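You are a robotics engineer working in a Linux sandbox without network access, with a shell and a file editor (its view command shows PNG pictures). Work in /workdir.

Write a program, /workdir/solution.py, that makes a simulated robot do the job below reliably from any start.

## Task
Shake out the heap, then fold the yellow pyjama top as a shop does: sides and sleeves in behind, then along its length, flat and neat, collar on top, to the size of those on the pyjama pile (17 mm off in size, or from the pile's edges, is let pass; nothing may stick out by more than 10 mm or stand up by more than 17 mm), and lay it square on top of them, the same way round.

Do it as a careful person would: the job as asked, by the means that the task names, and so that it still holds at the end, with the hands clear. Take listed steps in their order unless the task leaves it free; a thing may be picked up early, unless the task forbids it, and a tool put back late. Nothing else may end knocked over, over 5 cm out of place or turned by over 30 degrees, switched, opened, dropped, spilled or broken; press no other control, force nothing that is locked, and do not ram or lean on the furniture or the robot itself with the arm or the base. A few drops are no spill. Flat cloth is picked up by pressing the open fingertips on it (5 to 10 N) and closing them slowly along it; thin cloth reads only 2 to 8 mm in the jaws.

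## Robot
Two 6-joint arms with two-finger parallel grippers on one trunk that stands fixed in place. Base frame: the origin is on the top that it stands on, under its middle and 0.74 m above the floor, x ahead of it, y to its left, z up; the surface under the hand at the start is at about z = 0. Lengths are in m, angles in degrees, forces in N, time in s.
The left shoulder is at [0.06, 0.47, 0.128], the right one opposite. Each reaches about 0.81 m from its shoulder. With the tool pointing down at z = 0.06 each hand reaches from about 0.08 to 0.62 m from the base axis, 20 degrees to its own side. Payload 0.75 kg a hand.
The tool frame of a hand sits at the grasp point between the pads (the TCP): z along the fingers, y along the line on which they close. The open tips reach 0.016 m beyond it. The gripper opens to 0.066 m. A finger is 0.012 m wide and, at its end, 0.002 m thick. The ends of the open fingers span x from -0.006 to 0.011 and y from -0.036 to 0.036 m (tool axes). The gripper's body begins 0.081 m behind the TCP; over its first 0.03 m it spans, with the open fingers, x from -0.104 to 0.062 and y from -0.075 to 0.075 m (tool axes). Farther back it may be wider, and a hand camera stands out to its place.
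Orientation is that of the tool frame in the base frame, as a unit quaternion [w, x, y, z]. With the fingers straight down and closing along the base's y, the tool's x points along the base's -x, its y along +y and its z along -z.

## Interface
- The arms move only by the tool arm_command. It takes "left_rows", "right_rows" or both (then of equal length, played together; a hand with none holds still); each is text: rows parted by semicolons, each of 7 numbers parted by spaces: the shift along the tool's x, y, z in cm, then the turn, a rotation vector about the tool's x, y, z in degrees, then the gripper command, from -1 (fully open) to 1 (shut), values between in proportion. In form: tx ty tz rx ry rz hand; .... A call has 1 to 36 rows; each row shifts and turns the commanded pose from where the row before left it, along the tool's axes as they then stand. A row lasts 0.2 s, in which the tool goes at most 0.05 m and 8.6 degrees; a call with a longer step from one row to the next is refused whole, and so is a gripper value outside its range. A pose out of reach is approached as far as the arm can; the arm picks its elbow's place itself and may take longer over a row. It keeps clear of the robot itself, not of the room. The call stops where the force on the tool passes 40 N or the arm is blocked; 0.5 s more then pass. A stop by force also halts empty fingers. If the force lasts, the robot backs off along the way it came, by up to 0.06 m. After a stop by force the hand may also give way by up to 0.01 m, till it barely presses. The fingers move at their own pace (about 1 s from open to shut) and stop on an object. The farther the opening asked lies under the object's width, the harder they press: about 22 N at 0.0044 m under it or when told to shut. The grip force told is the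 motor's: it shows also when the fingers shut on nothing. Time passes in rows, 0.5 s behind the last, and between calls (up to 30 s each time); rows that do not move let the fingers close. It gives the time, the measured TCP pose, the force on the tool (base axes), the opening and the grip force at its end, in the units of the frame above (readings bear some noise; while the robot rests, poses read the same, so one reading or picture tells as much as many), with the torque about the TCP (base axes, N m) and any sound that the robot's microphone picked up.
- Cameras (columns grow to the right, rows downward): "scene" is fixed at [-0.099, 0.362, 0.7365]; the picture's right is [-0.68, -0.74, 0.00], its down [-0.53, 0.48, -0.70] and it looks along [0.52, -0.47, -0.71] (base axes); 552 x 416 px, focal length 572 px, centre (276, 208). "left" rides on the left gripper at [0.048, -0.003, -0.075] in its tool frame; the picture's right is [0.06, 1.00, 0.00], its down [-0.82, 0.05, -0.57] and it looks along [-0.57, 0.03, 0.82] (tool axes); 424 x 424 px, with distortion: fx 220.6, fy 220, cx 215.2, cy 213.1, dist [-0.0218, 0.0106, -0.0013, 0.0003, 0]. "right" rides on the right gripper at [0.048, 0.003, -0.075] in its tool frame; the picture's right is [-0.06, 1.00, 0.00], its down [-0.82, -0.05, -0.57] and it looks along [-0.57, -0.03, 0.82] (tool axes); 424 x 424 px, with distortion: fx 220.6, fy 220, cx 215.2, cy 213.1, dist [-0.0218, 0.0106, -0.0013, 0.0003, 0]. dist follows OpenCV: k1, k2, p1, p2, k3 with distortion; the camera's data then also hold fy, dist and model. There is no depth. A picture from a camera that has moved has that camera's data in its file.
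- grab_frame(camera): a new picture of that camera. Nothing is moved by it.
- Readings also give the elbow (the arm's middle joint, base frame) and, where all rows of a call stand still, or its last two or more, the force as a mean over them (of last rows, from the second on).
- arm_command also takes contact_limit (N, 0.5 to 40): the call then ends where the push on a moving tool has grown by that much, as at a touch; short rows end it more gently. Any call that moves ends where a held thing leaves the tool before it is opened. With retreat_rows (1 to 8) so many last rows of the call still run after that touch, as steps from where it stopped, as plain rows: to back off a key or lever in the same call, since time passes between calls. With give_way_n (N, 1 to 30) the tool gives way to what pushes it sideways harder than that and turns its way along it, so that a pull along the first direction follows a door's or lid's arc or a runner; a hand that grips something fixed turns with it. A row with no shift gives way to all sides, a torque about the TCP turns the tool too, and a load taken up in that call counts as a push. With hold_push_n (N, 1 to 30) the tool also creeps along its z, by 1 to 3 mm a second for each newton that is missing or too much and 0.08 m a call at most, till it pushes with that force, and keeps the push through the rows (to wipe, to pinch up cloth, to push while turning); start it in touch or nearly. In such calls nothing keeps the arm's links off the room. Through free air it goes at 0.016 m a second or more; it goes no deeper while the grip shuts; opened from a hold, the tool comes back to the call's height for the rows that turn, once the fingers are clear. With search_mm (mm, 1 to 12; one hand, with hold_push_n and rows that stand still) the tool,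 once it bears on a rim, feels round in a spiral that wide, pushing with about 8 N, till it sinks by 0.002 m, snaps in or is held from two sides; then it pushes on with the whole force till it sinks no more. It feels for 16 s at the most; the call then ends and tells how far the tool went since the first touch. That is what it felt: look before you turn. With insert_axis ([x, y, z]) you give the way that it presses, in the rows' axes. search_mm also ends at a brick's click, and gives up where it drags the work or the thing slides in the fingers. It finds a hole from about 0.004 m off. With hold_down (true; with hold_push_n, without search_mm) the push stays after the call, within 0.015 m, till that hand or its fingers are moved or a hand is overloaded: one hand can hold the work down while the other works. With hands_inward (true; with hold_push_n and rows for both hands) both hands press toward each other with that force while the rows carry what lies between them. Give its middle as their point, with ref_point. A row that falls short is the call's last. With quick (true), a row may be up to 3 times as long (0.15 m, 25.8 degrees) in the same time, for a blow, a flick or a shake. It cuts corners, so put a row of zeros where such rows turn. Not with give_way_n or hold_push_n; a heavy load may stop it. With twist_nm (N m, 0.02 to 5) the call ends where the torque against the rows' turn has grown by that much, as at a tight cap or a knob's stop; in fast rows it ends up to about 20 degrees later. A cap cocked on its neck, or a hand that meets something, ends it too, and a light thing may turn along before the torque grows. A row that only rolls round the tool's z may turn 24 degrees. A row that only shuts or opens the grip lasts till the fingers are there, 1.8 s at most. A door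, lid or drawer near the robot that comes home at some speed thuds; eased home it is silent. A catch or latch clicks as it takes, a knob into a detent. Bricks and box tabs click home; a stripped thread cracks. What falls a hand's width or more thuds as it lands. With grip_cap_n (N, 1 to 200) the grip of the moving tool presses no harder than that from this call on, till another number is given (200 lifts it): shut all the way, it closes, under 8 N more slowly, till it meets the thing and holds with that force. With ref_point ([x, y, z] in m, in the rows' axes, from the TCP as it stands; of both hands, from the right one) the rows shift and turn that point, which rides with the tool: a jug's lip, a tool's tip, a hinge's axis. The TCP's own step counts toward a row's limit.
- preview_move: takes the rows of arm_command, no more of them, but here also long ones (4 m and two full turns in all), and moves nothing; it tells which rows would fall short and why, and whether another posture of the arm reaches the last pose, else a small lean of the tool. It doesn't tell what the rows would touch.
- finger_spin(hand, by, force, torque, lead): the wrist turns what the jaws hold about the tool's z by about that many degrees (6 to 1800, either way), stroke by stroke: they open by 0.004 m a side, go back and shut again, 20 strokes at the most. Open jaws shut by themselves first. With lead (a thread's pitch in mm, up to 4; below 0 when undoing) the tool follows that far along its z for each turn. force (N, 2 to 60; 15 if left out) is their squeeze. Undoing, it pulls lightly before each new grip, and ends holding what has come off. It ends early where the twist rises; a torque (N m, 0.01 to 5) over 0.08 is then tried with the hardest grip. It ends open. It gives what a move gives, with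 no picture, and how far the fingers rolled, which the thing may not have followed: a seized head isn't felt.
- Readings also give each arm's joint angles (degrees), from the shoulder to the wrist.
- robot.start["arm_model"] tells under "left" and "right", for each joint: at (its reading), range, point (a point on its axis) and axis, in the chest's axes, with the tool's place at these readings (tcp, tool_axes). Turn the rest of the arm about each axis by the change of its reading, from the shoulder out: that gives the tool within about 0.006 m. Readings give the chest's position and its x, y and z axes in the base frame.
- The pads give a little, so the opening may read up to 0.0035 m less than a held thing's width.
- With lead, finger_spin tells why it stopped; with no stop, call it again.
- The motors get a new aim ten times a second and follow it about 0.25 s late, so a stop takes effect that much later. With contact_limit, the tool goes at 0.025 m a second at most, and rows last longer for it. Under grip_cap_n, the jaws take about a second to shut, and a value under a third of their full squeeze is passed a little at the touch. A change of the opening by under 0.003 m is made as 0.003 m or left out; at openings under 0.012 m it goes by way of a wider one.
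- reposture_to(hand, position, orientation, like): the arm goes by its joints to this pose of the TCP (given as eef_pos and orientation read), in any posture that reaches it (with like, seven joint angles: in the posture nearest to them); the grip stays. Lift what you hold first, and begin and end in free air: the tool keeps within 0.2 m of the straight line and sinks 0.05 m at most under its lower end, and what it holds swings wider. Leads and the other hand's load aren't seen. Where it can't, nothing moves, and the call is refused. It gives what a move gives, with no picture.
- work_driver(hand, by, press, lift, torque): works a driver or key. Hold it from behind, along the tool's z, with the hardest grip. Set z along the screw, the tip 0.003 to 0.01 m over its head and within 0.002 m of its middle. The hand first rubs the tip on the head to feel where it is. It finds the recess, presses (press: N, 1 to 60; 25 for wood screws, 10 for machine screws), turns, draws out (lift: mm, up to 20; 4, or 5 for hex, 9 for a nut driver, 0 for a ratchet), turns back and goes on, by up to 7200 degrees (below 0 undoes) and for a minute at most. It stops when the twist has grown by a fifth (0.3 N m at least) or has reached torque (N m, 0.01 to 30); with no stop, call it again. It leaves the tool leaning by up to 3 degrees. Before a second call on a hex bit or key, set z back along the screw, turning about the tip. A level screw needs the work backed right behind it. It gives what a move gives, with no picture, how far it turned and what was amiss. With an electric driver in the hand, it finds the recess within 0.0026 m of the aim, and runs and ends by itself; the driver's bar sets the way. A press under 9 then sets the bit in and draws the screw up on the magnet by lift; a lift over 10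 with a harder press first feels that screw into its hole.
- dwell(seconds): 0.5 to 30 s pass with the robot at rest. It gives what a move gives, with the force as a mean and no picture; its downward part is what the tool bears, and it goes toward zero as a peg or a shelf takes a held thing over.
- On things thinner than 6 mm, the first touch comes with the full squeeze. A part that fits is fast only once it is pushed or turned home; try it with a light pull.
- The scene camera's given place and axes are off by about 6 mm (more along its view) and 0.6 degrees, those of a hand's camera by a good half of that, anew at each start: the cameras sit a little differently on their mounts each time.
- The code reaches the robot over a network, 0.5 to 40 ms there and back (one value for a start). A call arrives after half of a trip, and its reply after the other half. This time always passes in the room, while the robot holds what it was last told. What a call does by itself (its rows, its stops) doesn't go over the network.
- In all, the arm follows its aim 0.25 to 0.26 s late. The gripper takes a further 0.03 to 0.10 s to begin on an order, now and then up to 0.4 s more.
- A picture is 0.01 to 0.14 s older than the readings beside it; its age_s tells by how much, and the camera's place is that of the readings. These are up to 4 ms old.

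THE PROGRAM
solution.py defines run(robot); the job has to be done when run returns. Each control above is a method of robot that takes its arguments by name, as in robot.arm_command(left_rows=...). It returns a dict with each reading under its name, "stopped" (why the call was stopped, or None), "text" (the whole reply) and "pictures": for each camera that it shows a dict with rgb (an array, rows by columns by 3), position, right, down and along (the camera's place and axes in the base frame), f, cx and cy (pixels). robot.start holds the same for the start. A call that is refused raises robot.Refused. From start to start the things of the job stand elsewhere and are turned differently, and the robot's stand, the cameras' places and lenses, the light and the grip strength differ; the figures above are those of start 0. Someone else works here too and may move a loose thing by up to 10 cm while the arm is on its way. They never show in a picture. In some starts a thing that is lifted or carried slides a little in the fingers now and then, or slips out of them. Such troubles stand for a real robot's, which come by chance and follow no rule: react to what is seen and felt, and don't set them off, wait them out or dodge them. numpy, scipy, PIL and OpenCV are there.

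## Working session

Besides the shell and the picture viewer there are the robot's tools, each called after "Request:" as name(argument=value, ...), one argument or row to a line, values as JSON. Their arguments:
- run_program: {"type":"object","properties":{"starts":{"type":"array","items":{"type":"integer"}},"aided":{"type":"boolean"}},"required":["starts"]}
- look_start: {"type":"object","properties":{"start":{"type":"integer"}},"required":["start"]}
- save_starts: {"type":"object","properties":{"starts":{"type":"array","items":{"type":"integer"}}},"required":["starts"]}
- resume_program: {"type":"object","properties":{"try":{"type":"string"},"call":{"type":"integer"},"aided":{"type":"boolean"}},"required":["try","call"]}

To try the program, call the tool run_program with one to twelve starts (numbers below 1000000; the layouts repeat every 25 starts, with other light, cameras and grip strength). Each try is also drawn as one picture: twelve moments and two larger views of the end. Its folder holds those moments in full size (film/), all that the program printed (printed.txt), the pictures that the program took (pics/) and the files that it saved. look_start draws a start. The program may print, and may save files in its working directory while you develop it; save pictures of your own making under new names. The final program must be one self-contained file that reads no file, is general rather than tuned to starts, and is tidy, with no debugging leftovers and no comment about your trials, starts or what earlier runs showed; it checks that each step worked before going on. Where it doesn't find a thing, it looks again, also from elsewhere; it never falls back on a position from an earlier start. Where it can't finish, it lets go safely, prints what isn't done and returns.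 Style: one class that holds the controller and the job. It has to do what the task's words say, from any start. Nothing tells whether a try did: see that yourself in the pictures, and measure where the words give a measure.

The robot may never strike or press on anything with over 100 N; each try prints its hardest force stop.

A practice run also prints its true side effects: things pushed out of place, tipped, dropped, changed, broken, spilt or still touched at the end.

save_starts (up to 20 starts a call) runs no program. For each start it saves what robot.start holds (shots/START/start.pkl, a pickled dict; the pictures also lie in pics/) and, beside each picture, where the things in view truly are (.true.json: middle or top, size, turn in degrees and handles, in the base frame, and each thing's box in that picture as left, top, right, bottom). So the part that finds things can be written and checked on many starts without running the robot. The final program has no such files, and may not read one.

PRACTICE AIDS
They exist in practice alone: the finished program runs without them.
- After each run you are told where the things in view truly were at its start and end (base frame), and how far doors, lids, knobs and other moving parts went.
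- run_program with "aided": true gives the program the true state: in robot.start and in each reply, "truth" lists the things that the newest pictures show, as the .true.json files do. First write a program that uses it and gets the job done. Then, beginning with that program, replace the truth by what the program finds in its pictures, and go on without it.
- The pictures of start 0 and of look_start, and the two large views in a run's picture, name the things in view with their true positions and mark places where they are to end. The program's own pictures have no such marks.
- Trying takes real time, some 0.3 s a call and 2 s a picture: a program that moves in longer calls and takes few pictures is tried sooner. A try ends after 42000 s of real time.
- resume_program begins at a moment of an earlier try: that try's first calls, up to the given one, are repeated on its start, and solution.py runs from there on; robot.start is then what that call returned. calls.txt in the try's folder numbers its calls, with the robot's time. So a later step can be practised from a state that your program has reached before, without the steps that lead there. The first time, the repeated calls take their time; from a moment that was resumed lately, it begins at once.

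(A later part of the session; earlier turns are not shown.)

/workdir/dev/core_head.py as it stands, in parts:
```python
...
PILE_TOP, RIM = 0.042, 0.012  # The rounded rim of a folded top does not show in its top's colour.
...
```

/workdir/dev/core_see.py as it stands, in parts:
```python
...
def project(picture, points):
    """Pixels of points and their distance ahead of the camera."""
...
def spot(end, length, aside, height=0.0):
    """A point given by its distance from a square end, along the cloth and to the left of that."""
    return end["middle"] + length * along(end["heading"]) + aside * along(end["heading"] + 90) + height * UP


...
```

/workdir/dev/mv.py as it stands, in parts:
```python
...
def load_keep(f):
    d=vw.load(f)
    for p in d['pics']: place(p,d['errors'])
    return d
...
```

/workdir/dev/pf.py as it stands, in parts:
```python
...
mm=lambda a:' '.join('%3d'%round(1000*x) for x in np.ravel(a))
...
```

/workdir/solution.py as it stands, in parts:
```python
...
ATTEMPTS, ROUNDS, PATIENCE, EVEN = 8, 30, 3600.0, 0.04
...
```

```bash
cd /workdir/dev; cat ph.py; echo ------; cat hm.py; echo ------; cat pf.py
```

```text
"""ph.py run starts which cols: mosaic + height map of the k-th laid keep"""
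exec(open("/workdir/dev/pv.py").read().split("a=sys.argv; ims=[]; box=(-0.15")[0])
a=sys.argv; ims=[]; box=(-0.14,0.14,-0.125,0.125)
for dd in sorted(glob.glob(f'/workdir/runs/{a[1]}_start*'),key=lambda d:int(d.split('start')[1])):
    s=dd.split('start')[1]
    if a[2]!='all' and s not in a[2].split(','): continue
    fs=files(a[1],['laid'],[s])
    for k in a[3].split(','):
        if not fs or int(k)>=len(fs): continue
        d=load_keep(fs[int(k)]); t=d['truth']
        if d['piles']: c,h=d['piles'][True]; h+=90
        else: c,h=d['pile']['middle'],d['pile']['heading']
        pics=framed(d,c,h); H,S=heights(pics,box,np.arange(0,0.056,0.0015)+0.042); H-=0.042
        im=cv2.applyColorMap(np.clip(H/0.05*255,0,255).astype('u1'),cv2.COLORMAP_TURBO)[::-1,::-1,::-1].copy(); im[S[::-1,::-1]<0.1]//=4
        inner=np.zeros(H.shape,bool); inner[45:-45,45:-45]=True; ok=inner&(S>0.1)
        cv2.putText(im,s+(' z%.3f'%(t['top_z']-.042) if t else ''),(4,14),0,0.5,(255,255,255),1); cv2.rectangle(im,(125-95,140-115),(125+95,140+115),(255,255,255),1)
        for j in range(6): cv2.rectangle(im,(10+20*j,268),(30+20*j,278),tuple(int(c) for c in cv2.applyColorMap(np.uint8([[min(255,51*j)]]),cv2.COLORMAP_TURBO)[0,0,::-1]),-1)
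        print(s,k,'true peak',t and round(t['top_z']-.042,3),'pctl 20/50/80/99',np.percentile(H[ok],[20,50,80,99]).round(3) if ok.any() else None,'valid %.2f'%(ok.sum()/inner.sum())); ims.append(im)
vw.sheet(ims,int(a[4]),'/workdir/pics/v.png')
------
"""hm.py run tags starts cols: height maps"""
exec(open('/workdir/dev/mv.py').read().split("if __name__")[0])
import time
def heights(pictures, box, zs, cell=0.001):
    xs, ys = np.arange(box[0], box[1], cell), np.arange(box[2], box[3], cell)
    grid = np.stack([*np.meshgrid(xs, ys, indexing='ij'), np.zeros((len(xs), len(ys)))], -1)
    greys = []
    for p in pictures:
        g = np.log(p['rgb'][..., :2].astype(np.float32).mean(2) + 8)
        g = cv2.GaussianBlur(g, (0, 0), 0.7) - cv2.GaussianBlur(g, (0, 0), 1.6)
        greys.append(np.dstack([g, p['layers'][..., 3] / np.float32(255)]))
    scores = []
    for z in zs:
        tot = 0; n = 0; sq = 0
        for p, g in zip(pictures, greys):
            w = cv2.remap(g, project(p, grid + z * UP)[0], None, cv2.INTER_LINEAR)
            ok = (w[..., 1] > 0.99).astype(np.float32); a = w[..., 0] * ok
            a = a / np.sqrt(cv2.GaussianBlur(a * a, (0, 0), 3) + 2e-6)
            tot = tot + a; sq = sq + a * a; n = n + ok
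        scores.append(cv2.GaussianBlur((tot * tot - sq) / np.maximum(n * (n - 1), 1), (0, 0), 6))
    scores = np.array(scores)
    return np.array(zs)[scores.argmax(0)], scores.max(0)
if __name__ == '__main__':
    a = sys.argv; ims = []; box = eval(a[5]) if len(a) > 5 else (0.09, 0.39, -0.11, 0.19)
    for f in files(a[1], a[2].split(','), None if a[3] == 'all' else a[3].split(',')):
        d = load_keep(f); t0 = time.time()
        H, S = heights(d['pics'], box, np.arange(-0.004, 0.06, 0.001))
        im = cv2.applyColorMap(np.clip(H / 0.05 * 255, 0, 255).astype('u1'), cv2.COLORMAP_TURBO)[::-1, ::-1, ::-1].copy()
        im[S[::-1, ::-1] < 0.06] //= 3
        m = mosaic(d['pics'], 0.015, 2, box, power=5)
        cv2.putText(im, f.split('/')[-2].split('start')[1] + ' z%.3f' % d['truth']['top_z'], (4, 14), 0, 0.5, (255, 255, 255), 1)
        for k in range(6): cv2.rectangle(im, (10 + 20 * k, 285), (30 + 20 * k, 295), tuple(int(c) for c in cv2.applyColorMap(np.uint8([[min(255, 51 * k)]]), cv2.COLORMAP_TURBO)[0, 0, ::-1]), -1)
        ims += [cv2.resize(m, im.shape[1::-1]), im]
        print(f[-30:], round(time.time() - t0, 1), H[S > 0.2].max().round(3), np.median(S).round(2))
    vw.sheet(ims, int(a[4]), '/workdir/pics/v.png')
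------
"""pf.py run starts which: edge profiles of the k-th laid keep against the true pile"""
exec(open('/workdir/dev/mv.py').read().split("if __name__")[0])
mm=lambda a:' '.join('%3d'%round(1000*x) for x in np.ravel(a))
def stack_cloth(d,pile):
    corners = vec(-1, 1, 1, 1, 1, -1, -1, -1).reshape(4, 2) * (pile["length"] / 2, pile["width"] / 2)
    cells=seen_from(pile, plan_points(0.0)) / np.abs(corners[0])
    for p,a,b in zip(d['pics'],corners,np.roll(corners,1,axis=0)): p['trust']=1 + 30 * (cells @ np.sign((a + b).round(6)) >= np.abs(cells).max(2)).astype(np.uint8)
    return cloth_in(d['pics'],PILE_TOP+0.016)
if __name__=='__main__':
  a=sys.argv
  for dd in sorted(glob.glob(f'/workdir/runs/{a[1]}_start*'),key=lambda d:int(d.split('start')[1])):
    s=dd.split('start')[1]
    if a[2]!='all' and s not in a[2].split(','): continue
    fs=files(a[1],['laid'],[s])
    for f in (fs if a[3]=='all' else [fs[int(k)] for k in a[3].split(',') if fs]):
        d=load_keep(f); est=d['pile']; cloth=stack_cloth(d,est)
        pile=est
        if d['piles']: c,h=d['piles'][True]; pile=dict(middle=vec(*c[:2],0),heading=h+90,length=.229,width=.189)
        L=seen_from(pile,outline(cloth['patch']))
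        prof={'fold':[breadth(L[:,::-1],-1,v)-.1145 for v in np.linspace(-.07,.07,15)],'left':[breadth(L,1,u)-.0945 for u in np.linspace(-.09,.06,15)],'right':[breadth(L,-1,u)-.0945 for u in np.linspace(-.09,.06,15)]}
        o=overhangs(pile,L)
        teal=largest_patch(plan(d['pics'],PILE_TOP-0.002)[0][...,1]>0.5)
        print(s,f[-12:-9],'max',mm(o),'size',mm(o.reshape(2,2).sum(1)),'|',' | '.join(k+' '+mm([min(p),np.median(p)]) for k,p in prof.items()),'| moon %.4f'%area(cloth['white']),'z',d['truth'] and mm(d['truth']['top_z']-.042),'est',mm(seen_from(pile,est['middle'])),mm([est['length']-.229,est['width']-.189]),'teal',mm(overhangs(est,seen_from(est,outline(teal)))) if teal.any() else '')
```

```bash
cd /workdir/dev; sed -n 1,30p pv.py; cat > hz.py <<'E'
"""hz.py runs: in-program relief against the true peak"""
exec(open('/workdir/dev/pf.py').read().split("if __name__=='__main__'")[0])
import time
def relief(pictures, pile, blur=6, cell=0.001):
    lengths, asides = np.mgrid[-0.1:0.1:cell, -0.08:0.08:cell]
    levels, scores = np.arange(0.006, 0.064, 0.0015), []
    weaves = []
    for picture in pictures:
        grey = np.log(picture["rgb"][..., :2].mean(2, dtype=np.float32) + 8)
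        weaves.append(np.dstack([cv2.GaussianBlur(grey, (0, 0), 0.7) - cv2.GaussianBlur(grey, (0, 0), 1.6), picture["layers"][..., 3] / np.float32(255)]))
    for level in levels:
        points = spot(pile, lengths[..., None], asides[..., None], PILE_TOP + level)
        views = np.array([cv2.remap(weave, project(picture, points)[0], None, cv2.INTER_LINEAR) for picture, weave in zip(pictures, weaves)])
        seen = views[..., 1] > 0.99
        a = np.array([v / np.sqrt(cv2.GaussianBlur(v * v, (0, 0), 3*0.001/cell) + 2e-6) for v in views[..., 0] * seen])
        n = seen.sum(0)
        scores.append(cv2.GaussianBlur(((a.sum(0) ** 2 - (a * a).sum(0)) / np.maximum(n * (n - 1), 1)).astype(np.float32), (0, 0), blur*0.001/cell))
    scores = np.array(scores)
    return levels, scores
if __name__=='__main__':
  out={}
  for run in sys.argv[1].split(','):
    for dd in sorted(glob.glob(f'/workdir/runs/{run}_start*'),key=lambda d:int(d.split('start')[1])):
        s=dd.split('start')[1]; L=open(dd+'/log.txt').read().split('\n')
        for i,l in enumerate(L):
            if 'KEEP' in l and ' laid ' in l:
                fault=[x.split('FAULT_OF')[1][-12:] for x in L[i:i+9] if 'FAULT_OF' in x]
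                k=int(l.split('KEEP ')[1].split()[0]); f=f'{dd}/k{k:03d}_laid.pkl'
                if not fault or not os.path.exists(f): continue
                d=load_keep(f); t0=time.time(); lv,sc=relief(d['pics'],d['pile']); H,S=lv[sc.argmax(0)],sc.max(0); ok=S>0.1
                out[f'{run}_{s}_{k}']=(H.astype('f2'),S.astype('f2'),d['truth']['top_z']-.042,fault[0])
                print(run,s,k,'true',mm(d['truth']['top_z']-.042),'pct',mm(np.percentile(H[ok],[20,50,80,95,99])) if ok.any() else None,'valid %.2f'%ok.mean(),'%.1fs'%(time.time()-t0),fault[0])
  pickle.dump(out,open('/tmp/hz.pkl','wb'))
E
python3 hz.py 031,032
```

```text
"""pv.py runs tags [starts] [cols]: mosaic + height map in the pile's (or pack's) true frame"""
exec(open("/workdir/dev/hm.py").read().rsplit("if __name__",1)[0])
def framed(d,c,h):
    R=turn(UP,-h); out=[]
    for p in d['pics']:
        q=dict(p); q['place']=R@(p['place']-vec(*c[:2],0)); q['view']=R@p['view']; out.append(q)
    return out
a=sys.argv; ims=[]; box=(-0.15,0.15,-0.15,0.15)
for run in a[1].split(','):
  for f in files(run,a[2].split(','),None if len(a)<4 or a[3]=='all' else a[3].split(',')):
    d=load_keep(f); t=d['truth']; onpile=f[-8:-4]!='pack'
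    if onpile: c,h=d['piles'][True] if d['piles'] else (d['pile']['middle'],d['pile']['heading']-90); h+=90; z0=0.042
    else: e=square_end(cloth_in(d['pics'],0.014)['patch'],0.19,0.17,180); c=spot(e,0.1145,0); h=e['heading']; z0=0
    pics=framed(d,c,h)
    H,S=heights(pics,box,np.arange(-0.004,0.056,0.001 if not os.environ.get('NOH') else 0.1)+z0); H=H-z0
    im=cv2.applyColorMap(np.clip(H/0.05*255,0,255).astype('u1'),cv2.COLORMAP_TURBO)[::-1,::-1,::-1].copy(); im[S[::-1,::-1]<0.06]//=3
    m=cv2.resize(mosaic(pics,z0+0.02,2,box,power=5),im.shape[1::-1])
    for k in (m,im):
        cv2.rectangle(k,(150-95,150-115),(150+95,150+115),(255,255,255),1)
    if t:
        L=lambda P:(np.array(P)[...,:2]-c[:2])@np.stack([along(h),along(h+90)],1)[:2]
        for P,col in [(p,(255,0,0)) for p in t['corners']]+[(t['neck'],(0,255,0))]+[(p,(0,0,255)) for p in t['own_corners'][:2]]:
            u,v=L(P); cv2.circle(m,(int(150-1000*v),int(150-1000*u)),3,col,1)
    cv2.putText(m,run+' '+f.split('/')[-2].split('start')[1]+' '+f[-9:-4]+(' z%.3f'%(t['top_z']-z0) if t else ''),(4,14),0,0.5,(255,255,255),1)
    ims+=[m,im] if not os.environ.get('NOH') else [m]
vw.sheet(ims,int(a[4]) if len(a)>4 else 6,'/workdir/pics/v.png')
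031 134 23 true  39 pct  15  25  37  42  48 valid 0.61 0.2s  pile's size
031 134 26 true  45 pct  16  28  40  49  61 valid 0.58 0.2s  pile's size
031 134 28 true  44 pct  18  27  39  51  60 valid 0.61 0.2s  pile's size
031 138 24 true  34 pct  10  25  43  57  63 valid 0.58 0.2s  pile's size
031 138 26 true  34 pct  12  25  43  54  63 valid 0.57 0.2s  on the pile
031 138 28 true  34 pct  10  21  40  55  63 valid 0.58 0.2s  on the pile
031 146 22 true  33 pct  25  31  36  40  57 valid 0.85 0.2s  None
031 147 23 true  49 pct  16  21  27  42  58 valid 0.79 0.2s  pile's size
031 147 25 true  42 pct  18  22  27  39  63 valid 0.79 0.2s  pile's size
031 147 27 true  42 pct  16  21  27  40  61 valid 0.79 0.2s  pile's size
031 152 22 true  36 pct  21  24  28  36  52 valid 0.82 0.2s  None
031 155 22 true  34 pct  22  25  30  33  49 valid 0.94 0.2s  None
031 155 82 true  36 pct  21  24  27  33  54 valid 0.97 0.2s  pile's size
031 155 84 true  36 pct  19  22  27  31  48 valid 0.95 0.2s  pile's size
031 155 86 true  36 pct  19  22  27  33  55 valid 0.96 0.2s  pile's size
031 158 23 true  35 pct  21  24  28  33  54 valid 0.97 0.2s  None
031 158 71 true  31 pct  19  22  25  28  37 valid 0.98 0.2s  None
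031 161 27 true  33 pct  21  34  52  60  61 valid 0.44 0.2s  None
031 165 23 true  33 pct  24  28  33  40  54 valid 0.90 0.2s  None
031 171 23 true  32 pct  19  25  33  51  61 valid 0.96 0.2s  None
031 173 22 true  34 pct  24  27  30  33  52 valid 0.59 0.2s  None
032 175 24 true  35 pct  24  27  30  34  37 valid 0.99 0.2s  pile's size
032 175 27 true  31 pct  24  27  30  33  33 valid 0.99 0.2s  on the pile
032 175 30 true  32 pct  22  27  28  31  43 valid 0.98 0.2s  pile's size
032 175 96 true  35 pct  22  27  30  34  57 valid 0.99 0.2s  None
032 176 24 true  33 pct  22  30  33  37  51 valid 0.77 0.2s  on the pile
032 176 26 true  33 pct  21  28  33  36  46 valid 0.76 0.2s  on the pile
032 176 28 true  32 pct  21  28  31  36  37 valid 0.78 0.2s  on the pile
032 176 91 true  34 pct  25  28  33  37  51 valid 0.98 0.2s  on the pile
032 176 93 true  34 pct  24  28  33  37  55 valid 0.98 0.2s  on the pile
032 176 95 true  33 pct  24  28  33  37  63 valid 0.99 0.2s  on the pile
032 178 24 true  42 pct  25  31  36  42  61 valid 0.76 0.2s  None
032 181 23 true  37 pct  21  25  30  36  60 valid 0.98 0.2s  None
032 182 24 true  37 pct  18  31  43  60  63 valid 0.76 0.2s  pile's size
032 182 92 true  58 pct  15  28  45  60  61 valid 0.67 0.2s  pile's size
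032 185 23 true  34 pct  19  25  28  33  60 valid 0.99 0.2s  None
032 187 22 true  44 pct  25  33  37  55  63 valid 0.89 0.2s  None
032 189 23 true  38 pct  21  25  30  34  45 valid 0.73 0.2s  None
032 191 24 true  35 pct  25  30  34  37  45 valid 0.97 0.2s  None
032 194 107 true  36 pct  22  25  33  46  63 valid 0.78 0.2s  None
032 195 22 true  34 pct  22  27  30  34  42 valid 0.84 0.2s  on the pile
032 195 25 true  34 pct  22  25  28  33  43 valid 0.85 0.2s  None
032 199 112 true  32 pct  21  25  28  33  52 valid 0.98 0.2s  None
```

```bash
cd /workdir/dev; for f in core_head core_see core_plan job; do cp $f.py old/${f}_033.py; done; ./mk devrun.py v15.py
df -h /workdir | tail -1; du -sh /workdir/runs; python3 -c "import ast;ast.parse(open('/workdir/solution.py').read())"; tail -3 /workdir/solution.py
```

```text
/dev/vda        252G   22G   60G  27% /
16G	/workdir/runs

def variant(s, attempt):
    return dict(FORCED=0, CAP=7500, ATTEMPTS=1)
```

Request:
run_program(
  starts=[202,204,205,208,209,211,213,215,217,218,221,222],
  aided=true,
)

```text
start 202: the program ran to its end; ended at 601 s after 461 calls; force stops 0; side effects: none; picture: runs/033_start202/film.png
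truly, at the start (base frame, m): yellow pyjama top middle [0.282, 0.039, 0.032], its own corners (two of the hem, then the upper outer ends) [[0.361, 0.044, 0.001], [0.289, 0.035, 0.001], [0.233, 0.137, 0.001], [0.337, -0.038, 0.001]], the middle of its top edge [0.198, 0.061, 0.005], 20% lying open; folded pyjama top middle [0.385, -0.43, 0.031], turned -69.0 degrees; folded pyjama top middle [0.393, -0.422, 0.01], turned -71.0 degrees
truly, at the end (base frame, m): yellow pyjama top middle [0.367, -0.448, 0.054], its own corners (two of the hem, then the upper outer ends) [[0.426, -0.426, 0.048], [0.423, -0.441, 0.051], [0.363, -0.398, 0.062], [0.407, -0.495, 0.051]], the middle of its top edge [0.485, -0.415, 0.048], 26% lying open; folded pyjama top middle [0.392, -0.443, 0.031], turned -73.0 degrees; folded pyjama top middle [0.403, -0.434, 0.01], turned -74.0 degrees
Against the pile, the top's length is +3 mm and its width -3 mm.
done
202 real 3124

start 204: the program ran to its end; ended at 647 s after 510 calls; force stops 0; side effects: none; picture: runs/033_start204/film.png
truly, at the start (base frame, m): yellow pyjama top middle [0.288, 0.057, 0.032], its own corners (two of the hem, then the upper outer ends) [[0.209, 0.053, 0.001], [0.281, 0.062, 0.001], [0.337, -0.041, 0.001], [0.233, 0.134, 0.001]], the middle of its top edge [0.372, 0.035, 0.005], 20% lying open
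truly, at the end (base frame, m): yellow pyjama top middle [0.449, -0.404, 0.053], its own corners (two of the hem, then the upper outer ends) [[0.523, -0.428, 0.051], [0.487, -0.456, 0.053], [0.497, -0.372, 0.056], [0.448, -0.478, 0.053]], the middle of its top edge [0.556, -0.449, 0.043], 27% lying open; folded pyjama top middle [0.454, -0.421, 0.031], turned -119.0 degrees; folded pyjama top middle [0.463, -0.417, 0.01], turned -121.0 degrees
Against the pile, the top's length is +1 mm and its width +4 mm.
done
204 real 3247

start 205: the program ran to its end; ended at 714 s after 518 calls; force stops 0; side effects: none; picture: runs/033_start205/film.png
truly, at the start (base frame, m): yellow pyjama top middle [0.282, 0.039, 0.032], its own corners (two of the hem, then the upper outer ends) [[0.361, 0.043, 0.001], [0.289, 0.034, 0.001], [0.233, 0.137, 0.001], [0.337, -0.038, 0.001]], the middle of its top edge [0.198, 0.061, 0.005], 20% lying open; folded pyjama top middle [0.359, -0.411, 0.031], turned -77.0 degrees; folded pyjama top middle [0.369, -0.399, 0.01], turned -80.0 degrees
truly, at the end (base frame, m): yellow pyjama top middle [0.352, -0.439, 0.054], its own corners (two of the hem, then the upper outer ends) [[0.429, -0.407, 0.057], [0.417, -0.443, 0.056], [0.35, -0.375, 0.057], [0.386, -0.484, 0.056]], the middle of its top edge [0.451, -0.409, 0.044], 25% lying open; folded pyjama top middle [0.364, -0.428, 0.031], turned -83.0 degrees; folded pyjama top middle [0.376, -0.419, 0.01], turned -83.0 degrees
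Against the pile, the top's length is -9 mm and its width +10 mm.
Against the pile, the top's length is -4 mm and its width +11 mm.
Against the pile, the top's length is -4 mm and its width +13 mm.
failed an edge of the top is not straight
205 real 3307

start 208: the program ran to its end; ended at 604 s after 461 calls; force stops 0; side effects: none; picture: runs/033_start208/film.png
truly, at the start (base frame, m): yellow pyjama top middle [0.282, 0.039, 0.032], its own corners (two of the hem, then the upper outer ends) [[0.361, 0.044, 0.001], [0.289, 0.035, 0.001], [0.233, 0.137, 0.001], [0.337, -0.038, 0.001]], the middle of its top edge [0.198, 0.061, 0.005], 20% lying open; folded pyjama top middle [0.44, -0.411, 0.031], turned -89.0 degrees; folded pyjama top middle [0.45, -0.408, 0.01], turned -92.0 degrees
truly, at the end (base frame, m): yellow pyjama top middle [0.44, -0.426, 0.054], its own corners (two of the hem, then the upper outer ends) [[0.503, -0.421, 0.05], [0.482, -0.471, 0.053], [0.445, -0.378, 0.061], [0.456, -0.466, 0.047]], the middle of its top edge [0.549, -0.435, 0.05], 26% lying open; folded pyjama top middle [0.447, -0.425, 0.031], turned -95.0 degrees; folded pyjama top middle [0.46, -0.428, 0.01], turned -95.0 degrees
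Against the pile, the top's length is -5 mm and its width +9 mm.
done
208 real 3114

start 209: the program ran to its end; ended at 705 s after 523 calls; force stops 0; side effects: none; picture: runs/033_start209/film.png
truly, at the start (base frame, m): yellow pyjama top middle [0.282, 0.039, 0.032], its own corners (two of the hem, then the upper outer ends) [[0.361, 0.043, 0.001], [0.289, 0.034, 0.001], [0.233, 0.137, 0.001], [0.337, -0.038, 0.001]], the middle of its top edge [0.198, 0.061, 0.005], 20% lying open; folded pyjama top middle [0.285, -0.353, 0.031], turned -92.0 degrees; folded pyjama top middle [0.295, -0.352, 0.01], turned -95.0 degrees
truly, at the end (base frame, m): yellow pyjama top middle [0.28, -0.341, 0.052], its own corners (two of the hem, then the upper outer ends) [[0.362, -0.342, 0.057], [0.332, -0.375, 0.05], [0.31, -0.299, 0.06], [0.293, -0.404, 0.051]], the middle of its top edge [0.384, -0.366, 0.044], 27% lying open; folded pyjama top middle [0.289, -0.377, 0.031], turned -112.0 degrees; folded pyjama top middle [0.295, -0.373, 0.01], turned -101.0 degrees
Against the pile, the top's length is -0 mm and its width +11 mm.
Against the pile, the top's length is -0 mm and its width +11 mm.
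Against the pile, the top's length is -0 mm and its width +11 mm.
failed the top has not come to lie square on the pile
209 real 3459

start 211: the program ran to its end; ended at 710 s after 520 calls; force stops 0; side effects: none; picture: runs/033_start211/film.png
truly, at the start (base frame, m): yellow pyjama top middle [0.282, 0.039, 0.032], its own corners (two of the hem, then the upper outer ends) [[0.361, 0.043, 0.001], [0.289, 0.034, 0.001], [0.233, 0.137, 0.001], [0.337, -0.038, 0.001]], the middle of its top edge [0.198, 0.061, 0.005], 20% lying open; folded pyjama top middle [0.462, -0.451, 0.031], turned -87.0 degrees; folded pyjama top middle [0.473, -0.445, 0.01], turned -90.0 degrees
truly, at the end (base frame, m): yellow pyjama top middle [0.46, -0.457, 0.054], its own corners (two of the hem, then the upper outer ends) [[0.523, -0.453, 0.058], [0.505, -0.48, 0.055], [0.47, -0.399, 0.06], [0.51, -0.518, 0.06]], the middle of its top edge [0.576, -0.445, 0.043], 25% lying open; folded pyjama top middle [0.476, -0.463, 0.031], turned -90.0 degrees; folded pyjama top middle [0.488, -0.46, 0.01], turned -90.0 degrees
Against the pile, the top's length is +8 mm and its width +2 mm.
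Against the pile, the top's length is +8 mm and its width +3 mm.
done
211 real 3446

start 213: the program ran to its end; ended at 637 s after 502 calls; force stops 0; side effects: none; picture: runs/033_start213/film.png
truly, at the start (base frame, m): yellow pyjama top middle [0.288, 0.057, 0.032], its own corners (two of the hem, then the upper outer ends) [[0.209, 0.053, 0.001], [0.281, 0.062, 0.001], [0.337, -0.041, 0.001], [0.233, 0.134, 0.001]], the middle of its top edge [0.372, 0.035, 0.005], 20% lying open; folded pyjama top middle [0.468, -0.336, 0.031], turned -58.0 degrees; folded pyjama top middle [0.473, -0.331, 0.01], turned -60.0 degrees
truly, at the end (base frame, m): yellow pyjama top middle [0.471, -0.347, 0.054], its own corners (two of the hem, then the upper outer ends) [[0.54, -0.287, 0.05], [0.534, -0.344, 0.054], [0.472, -0.293, 0.054], [0.517, -0.392, 0.052]], the middle of its top edge [0.576, -0.305, 0.046], 26% lying open; folded pyjama top middle [0.479, -0.346, 0.031], turned -64.0 degrees; folded pyjama top middle [0.486, -0.342, 0.01], turned -64.0 degrees
Against the pile, the top's length is +1 mm and its width -1 mm.
done
213 real 3178

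start 215: the program ran to its end; ended at 661 s after 513 calls; force stops 0; side effects: none; picture: runs/033_start215/film.png
truly, at the start (base frame, m): yellow pyjama top middle [0.288, 0.057, 0.032], its own corners (two of the hem, then the upper outer ends) [[0.209, 0.053, 0.001], [0.281, 0.062, 0.001], [0.337, -0.041, 0.001], [0.233, 0.134, 0.001]], the middle of its top edge [0.372, 0.035, 0.005], 20% lying open; folded pyjama top middle [0.39, -0.343, 0.031], turned -104.0 degrees; folded pyjama top middle [0.4, -0.343, 0.01], turned -106.0 degrees
truly, at the end (base frame, m): yellow pyjama top middle [0.383, -0.361, 0.054], its own corners (two of the hem, then the upper outer ends) [[0.463, -0.358, 0.066], [0.44, -0.414, 0.059], [0.416, -0.313, 0.055], [0.411, -0.429, 0.052]], the middle of its top edge [0.479, -0.381, 0.048], 25% lying open; folded pyjama top middle [0.393, -0.359, 0.031], turned -107.0 degrees; folded pyjama top middle [0.403, -0.362, 0.01], turned -108.0 degrees
Against the pile, the top's length is -1 mm and its width +5 mm.
done
215 real 3195

start 217: the program ran to its end; ended at 150 s after 176 calls; force stops 0; side effects: none; picture: runs/033_start217/film.png
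truly, at the start (base frame, m): yellow pyjama top middle [0.288, 0.107, 0.032], its own corners (two of the hem, then the upper outer ends) [[0.209, 0.103, 0.001], [0.281, 0.112, 0.001], [0.337, 0.009, 0.001], [0.233, 0.184, 0.001]], the middle of its top edge [0.372, 0.085, 0.005], 20% lying open; folded pyjama top middle [0.294, -0.362, 0.031], turned -103.0 degrees; folded pyjama top middle [0.304, -0.362, 0.01], turned -106.0 degrees
truly, at the end (base frame, m): yellow pyjama top middle [0.288, 0.107, 0.032], its own corners (two of the hem, then the upper outer ends) [[0.209, 0.103, 0.001], [0.281, 0.112, 0.001], [0.337, 0.009, 0.001], [0.233, 0.184, 0.001]], the middle of its top edge [0.372, 0.085, 0.005], 20% lying open; folded pyjama top middle [0.294, -0.362, 0.031], turned -103.0 degrees; folded pyjama top middle [0.304, -0.362, 0.01], turned -106.0 degrees
While shaking out the heap, the cloth lies where the hands cannot pinch it.
While shaking out the heap, the cloth lies where the hands cannot pinch it.
failed the cloth lies where the hands cannot pinch it
217 real 163

start 218: the program ran to its end; ended at 599 s after 464 calls; force stops 0; side effects: none; picture: runs/033_start218/film.png
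truly, at the start (base frame, m): yellow pyjama top middle [0.288, 0.057, 0.032], its own corners (two of the hem, then the upper outer ends) [[0.209, 0.053, 0.001], [0.281, 0.062, 0.001], [0.337, -0.041, 0.001], [0.233, 0.134, 0.001]], the middle of its top edge [0.372, 0.035, 0.005], 20% lying open; folded pyjama top middle [0.442, -0.394, 0.031], turned -102.0 degrees
truly, at the end (base frame, m): yellow pyjama top middle [0.435, -0.394, 0.054], its own corners (two of the hem, then the upper outer ends) [[0.52, -0.409, 0.054], [0.469, -0.443, 0.057], [0.465, -0.352, 0.06], [0.433, -0.443, 0.057]], the middle of its top edge [0.531, -0.43, 0.043], 26% lying open; folded pyjama top middle [0.444, -0.411, 0.031], turned -106.0 degrees; folded pyjama top middle [0.456, -0.413, 0.01], turned -107.0 degrees
Against the pile, the top's length is -5 mm and its width +6 mm.
done
218 real 3171

start 221: the program ran to its end; ended at 581 s after 463 calls; force stops 0; side effects: none; picture: runs/033_start221/film.png
truly, at the start (base frame, m): yellow pyjama top middle [0.282, 0.039, 0.032], its own corners (two of the hem, then the upper outer ends) [[0.361, 0.043, 0.001], [0.289, 0.034, 0.001], [0.233, 0.137, 0.001], [0.337, -0.038, 0.001]], the middle of its top edge [0.198, 0.061, 0.005], 20% lying open; folded pyjama top middle [0.451, -0.42, 0.031], turned -56.0 degrees; folded pyjama top middle [0.456, -0.415, 0.01], turned -59.0 degrees
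truly, at the end (base frame, m): yellow pyjama top middle [0.443, -0.433, 0.054], its own corners (two of the hem, then the upper outer ends) [[0.507, -0.389, 0.05], [0.499, -0.437, 0.049], [0.435, -0.382, 0.06], [0.496, -0.457, 0.055]], the middle of its top edge [0.516, -0.385, 0.046], 26% lying open; folded pyjama top middle [0.46, -0.43, 0.031], turned -61.0 degrees; folded pyjama top middle [0.467, -0.426, 0.01], turned -61.0 degrees
Against the pile, the top's length is +3 mm and its width -0 mm.
done
221 real 3016

start 222: the program ran to its end; ended at 640 s after 489 calls; force stops 0; side effects: none; picture: runs/033_start222/film.png
truly, at the start (base frame, m): yellow pyjama top middle [0.288, 0.057, 0.032], its own corners (two of the hem, then the upper outer ends) [[0.209, 0.053, 0.001], [0.281, 0.062, 0.001], [0.337, -0.041, 0.001], [0.233, 0.134, 0.001]], the middle of its top edge [0.372, 0.035, 0.005], 20% lying open; folded pyjama top middle [0.453, -0.348, 0.031], turned -97.0 degrees; folded pyjama top middle [0.463, -0.351, 0.01], turned -99.0 degrees
truly, at the end (base frame, m): yellow pyjama top middle [0.432, -0.354, 0.054], its own corners (two of the hem, then the upper outer ends) [[0.528, -0.349, 0.052], [0.501, -0.396, 0.049], [0.462, -0.302, 0.056], [0.437, -0.427, 0.056]], the middle of its top edge [0.533, -0.379, 0.044], 25% lying open; folded pyjama top middle [0.447, -0.359, 0.031], turned -103.0 degrees; folded pyjama top middle [0.458, -0.367, 0.01], turned -102.0 degrees
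Against the pile, the top's length is -1 mm and its width +1 mm.
done
222 real 3242
```

```bash
cd /workdir/runs; grep -v "^\[.*\]    " 033_start217/log.txt | cut -c1-260 | head -70; grep -h "KEEP.* heap" 031_start142/log.txt | head -2 | cut -c1-250
```

```text
[78.3 88 #82] SQUARE_END {'middle': array([ 0.18 , -0.333,  0.   ]), 'heading': -13.262, 'width': 0.175, 'fit': 0.959, 'length': 0.217}
[96.5 102 #94] KEEP 1 pile {'centre': [0.288, 0.107, 0.032], 'corners': [[0.187, 0.158, 0.004], [0.336, -0.01, 0.008], [0.386, 0.063, 0.002], [0.217, 0.207, 0.004]], 'top_z': 0.111, 'own_corners': [[0.209, 0.103, 0.001], [0.281, 0.112, 0.001], [0.337, 0.009, 0
[96.5 102 #94] SQUARE_END {'middle': array([ 0.18 , -0.335,  0.   ]), 'heading': -13.027, 'width': 0.175, 'fit': 0.975, 'length': 0.214}
[96.5 102 #94] FIND_PILE {'middle': array([ 0.284, -0.359,  0.   ]), 'heading': -13.027, 'width': 0.187, 'fit': 0.975, 'length': 0.226}
[105.3 111 #106] KEEP 2 heap {'centre': [0.288, 0.107, 0.032], 'corners': [[0.187, 0.158, 0.004], [0.336, -0.01, 0.008], [0.386, 0.063, 0.002], [0.217, 0.207, 0.004]], 'top_z': 0.111, 'own_corners': [[0.209, 0.103, 0.001], [0.281, 0.112, 0.001], [0.337, 0.009,
[113.4 120 #118] KEEP 3 heap {'centre': [0.288, 0.107, 0.032], 'corners': [[0.187, 0.158, 0.004], [0.336, -0.01, 0.008], [0.386, 0.063, 0.002], [0.217, 0.207, 0.004]], 'top_z': 0.111, 'own_corners': [[0.209, 0.103, 0.001], [0.281, 0.112, 0.001], [0.337, 0.009,
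[113.4 120 #118] PRINT While shaking out the heap, the cloth lies where the hands cannot pinch it.
[113.4 120 #118] PUT DOWN Traceback (most recent call last):
  File "solution.py", line 1060, in persist
    act(seen)
    ~~~^^^^^^
  File "solution.py", line 1161, in spread_heap
    self.pinch({hand: (ends[hand] + 0.018 * inward[hand], np.cross(UP, inward[hand])) for hand in HANDS}, CUFF_PINCH)
    ~~~~~~~~~~^^^^^^^^^^^^^^^^^^^^^^^^^^^^^^^^^^^^^^^^^^^^^^^^^^^^^^^^^^^^^^^^^^^^^^^^^^^^^^^^^^^^^^^^^^^^^^^^^^^^^^^
  File "solution.py", line 974, in pinch
    axes, poses = pinch_axes(grasps, style.depth * style.sweep, style.tilt, goals), {}
                  ~~~~~~~~~~^^^^^^^^^^^^^^^^^^^^^^^^^^^^^^^^^^^^^^^^^^^^^^^^^^^^^^
  File "solution.py", line 228, in pinch_axes
    raise RuntimeError("the cloth lies where the hands cannot pinch it")
RuntimeError: the cloth lies where the hands cannot pinch it

[113.4 122 #121] KEEP 4 g_mishap {'centre': [0.288, 0.107, 0.032], 'corners': [[0.187, 0.158, 0.004], [0.336, -0.01, 0.008], [0.386, 0.063, 0.002], [0.217, 0.207, 0.004]], 'top_z': 0.111, 'own_corners': [[0.209, 0.103, 0.001], [0.281, 0.112, 0.001], [0.337, 0.
[121.6 131 #133] KEEP 5 heap {'centre': [0.288, 0.107, 0.032], 'corners': [[0.187, 0.158, 0.004], [0.336, -0.01, 0.008], [0.386, 0.063, 0.002], [0.217, 0.207, 0.004]], 'top_z': 0.111, 'own_corners': [[0.209, 0.103, 0.001], [0.281, 0.112, 0.001], [0.337, 0.009,
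[130.0 140 #145] KEEP 6 heap {'centre': [0.288, 0.107, 0.032], 'corners': [[0.187, 0.158, 0.004], [0.336, -0.01, 0.008], [0.386, 0.063, 0.002], [0.217, 0.207, 0.004]], 'top_z': 0.111, 'own_corners': [[0.209, 0.103, 0.001], [0.281, 0.112, 0.001], [0.337, 0.009,
[130.0 140 #145] PRINT While shaking out the heap, the cloth lies where the hands cannot pinch it.
[130.0 140 #145] PUT DOWN Traceback (most recent call last):
  File "solution.py", line 1060, in persist
    act(seen)
    ~~~^^^^^^
  File "solution.py", line 1161, in spread_heap
    self.pinch({hand: (ends[hand] + 0.018 * inward[hand], np.cross(UP, inward[hand])) for hand in HANDS}, CUFF_PINCH)
    ~~~~~~~~~~^^^^^^^^^^^^^^^^^^^^^^^^^^^^^^^^^^^^^^^^^^^^^^^^^^^^^^^^^^^^^^^^^^^^^^^^^^^^^^^^^^^^^^^^^^^^^^^^^^^^^^^
  File "solution.py", line 974, in pinch
    axes, poses = pinch_axes(grasps, style.depth * style.sweep, style.tilt, goals), {}
                  ~~~~~~~~~~^^^^^^^^^^^^^^^^^^^^^^^^^^^^^^^^^^^^^^^^^^^^^^^^^^^^^^
  File "solution.py", line 228, in pinch_axes
    raise RuntimeError("the cloth lies where the hands cannot pinch it")
RuntimeError: the cloth lies where the hands cannot pinch it

[130.0 142 #148] KEEP 7 g_mishap {'centre': [0.288, 0.107, 0.032], 'corners': [[0.187, 0.158, 0.004], [0.336, -0.01, 0.008], [0.386, 0.063, 0.002], [0.217, 0.207, 0.004]], 'top_z': 0.111, 'own_corners': [[0.209, 0.103, 0.001], [0.281, 0.112, 0.001], [0.337, 0.
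[138.3 150 #160] KEEP 8 heap {'centre': [0.288, 0.107, 0.032], 'corners': [[0.187, 0.158, 0.004], [0.336, -0.01, 0.008], [0.386, 0.063, 0.002], [0.217, 0.207, 0.004]], 'top_z': 0.111, 'own_corners': [[0.209, 0.103, 0.001], [0.281, 0.112, 0.001], [0.337, 0.009,
[146.6 159 #172] KEEP 9 heap {'centre': [0.288, 0.107, 0.032], 'corners': [[0.187, 0.158, 0.004], [0.336, -0.01, 0.008], [0.386, 0.063, 0.002], [0.217, 0.207, 0.004]], 'top_z': 0.111, 'own_corners': [[0.209, 0.103, 0.001], [0.281, 0.112, 0.001], [0.337, 0.009,
[146.6 159 #172] Traceback (most recent call last):
  File "solution.py", line 1651, in run
    job.work(); print("done")
    ~~~~~~~~^^
  File "solution.py", line 1525, in work
    self.persist(lambda: self.see_heap(pictures), self.spread_heap)
    ~~~~~~~~~~~~^^^^^^^^^^^^^^^^^^^^^^^^^^^^^^^^^^^^^^^^^^^^^^^^^^^
  File "solution.py", line 1060, in persist
    act(seen)
    ~~~^^^^^^
  File "solution.py", line 1161, in spread_heap
    self.pinch({hand: (ends[hand] + 0.018 * inward[hand], np.cross(UP, inward[hand])) for hand in HANDS}, CUFF_PINCH)
    ~~~~~~~~~~^^^^^^^^^^^^^^^^^^^^^^^^^^^^^^^^^^^^^^^^^^^^^^^^^^^^^^^^^^^^^^^^^^^^^^^^^^^^^^^^^^^^^^^^^^^^^^^^^^^^^^^
  File "solution.py", line 974, in pinch
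    axes, poses = pinch_axes(grasps, style.depth * style.sweep, style.tilt, goals), {}
                  ~~~~~~~~~~^^^^^^^^^^^^^^^^^^^^^^^^^^^^^^^^^^^^^^^^^^^^^^^^^^^^^^
  File "solution.py", line 228, in pinch_axes
    raise RuntimeError("the cloth lies where the hands cannot pinch it")
RuntimeError: the cloth lies where the hands cannot pinch it

[146.6 159 #172] PRINT failed the cloth lies where the hands cannot pinch it
[146.6 159 #172] PUT DOWN Traceback (most recent call last):
  File "solution.py", line 1651, in run
    job.work(); print("done")
    ~~~~~~~~^^
  File "solution.py", line 1525, in work
    self.persist(lambda: self.see_heap(pictures), self.spread_heap)
    ~~~~~~~~~~~~^^^^^^^^^^^^^^^^^^^^^^^^^^^^^^^^^^^^^^^^^^^^^^^^^^^
[71.7 92 #73] KEEP 2 heap {'centre': [0.288, 0.107, 0.032], 'corners': [[0.187, 0.158, 0.004], [0.336, -0.01, 0.008], [0.386, 0.063, 0.002], [0.217, 0.207, 0.004]], 'top_z': 0.111, 'own_corners': [[0.209, 0.103, 0.001], [0.281, 0.112, 0.001], [0.337,
[76.7 99 #82] KEEP 3 heap {'centre': [0.288, 0.107, 0.032], 'corners': [[0.187, 0.158, 0.004], [0.336, -0.01, 0.008], [0.386, 0.063, 0.002], [0.217, 0.207, 0.004]], 'top_z': 0.111, 'own_corners': [[0.209, 0.103, 0.001], [0.281, 0.112, 0.001], [0.337,
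```

```bash
cd /workdir/dev; python3 fl.py 033 all end 4; cat mv.py | head -40
```

```text
"""mv.py run tags [starts] [cols] [up]: mosaics of surveys"""
exec(open('/workdir/dev/tl.py').read())
def load_keep(f):
    d=vw.load(f)
    for p in d['pics']: place(p,d['errors'])
    return d
def mos(f,box=(0.04,0.64,-0.28,0.36),up=1.4,h=0.004,mark=True):
    h={"laid":0.06,"final":0.06,"pile":0.04,"pack":0.02,"strip":0.012}.get(os.path.basename(f)[5:-4],h)
    d=load_keep(f); im=mosaic([p for p in d['pics'] if p['camera']!='scene'],h,up,box,power=5); t=d['truth']
    im=vw.grid(im,*box,CELL/up,0.1)
    if t and mark:
        for p,c in zip(t['own_corners']+[t['neck']],[(255,0,0),(255,0,255),(0,0,255),(0,255,255),(0,255,0)]): cv2.circle(im,px(p,box,up),3,c,1)
    cv2.putText(im,f.split('/')[-2].split('start')[1]+' '+os.path.basename(f)[:-4]+(' z%.3f'%t['top_z'] if t else ''),(40,14),0,0.5,(255,255,255),1)
    return im
def files(run,tags,starts=None):
    ds=sorted(glob.glob(f'/workdir/runs/{run}_start*'),key=lambda d:int(d.split('start')[1]))
    return [f for d in ds if not starts or d.split('start')[1] in starts for f in sorted(glob.glob(d+'/k*.pkl')) if os.path.basename(f)[5:-4] in tags]
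if __name__=='__main__':
    a=sys.argv; starts=a[3].split(',') if len(a)>3 and a[3]!='all' else None
    box=eval(a[6]) if len(a)>6 else (0.04,0.64,-0.28,0.36)
    vw.sheet([mos(f,box,up=float(a[5]) if len(a)>5 else 1.4) for f in files(a[1],a[2].split(','),starts)],int(a[4]) if len(a)>4 else 4,'/workdir/pics/v.png')
```

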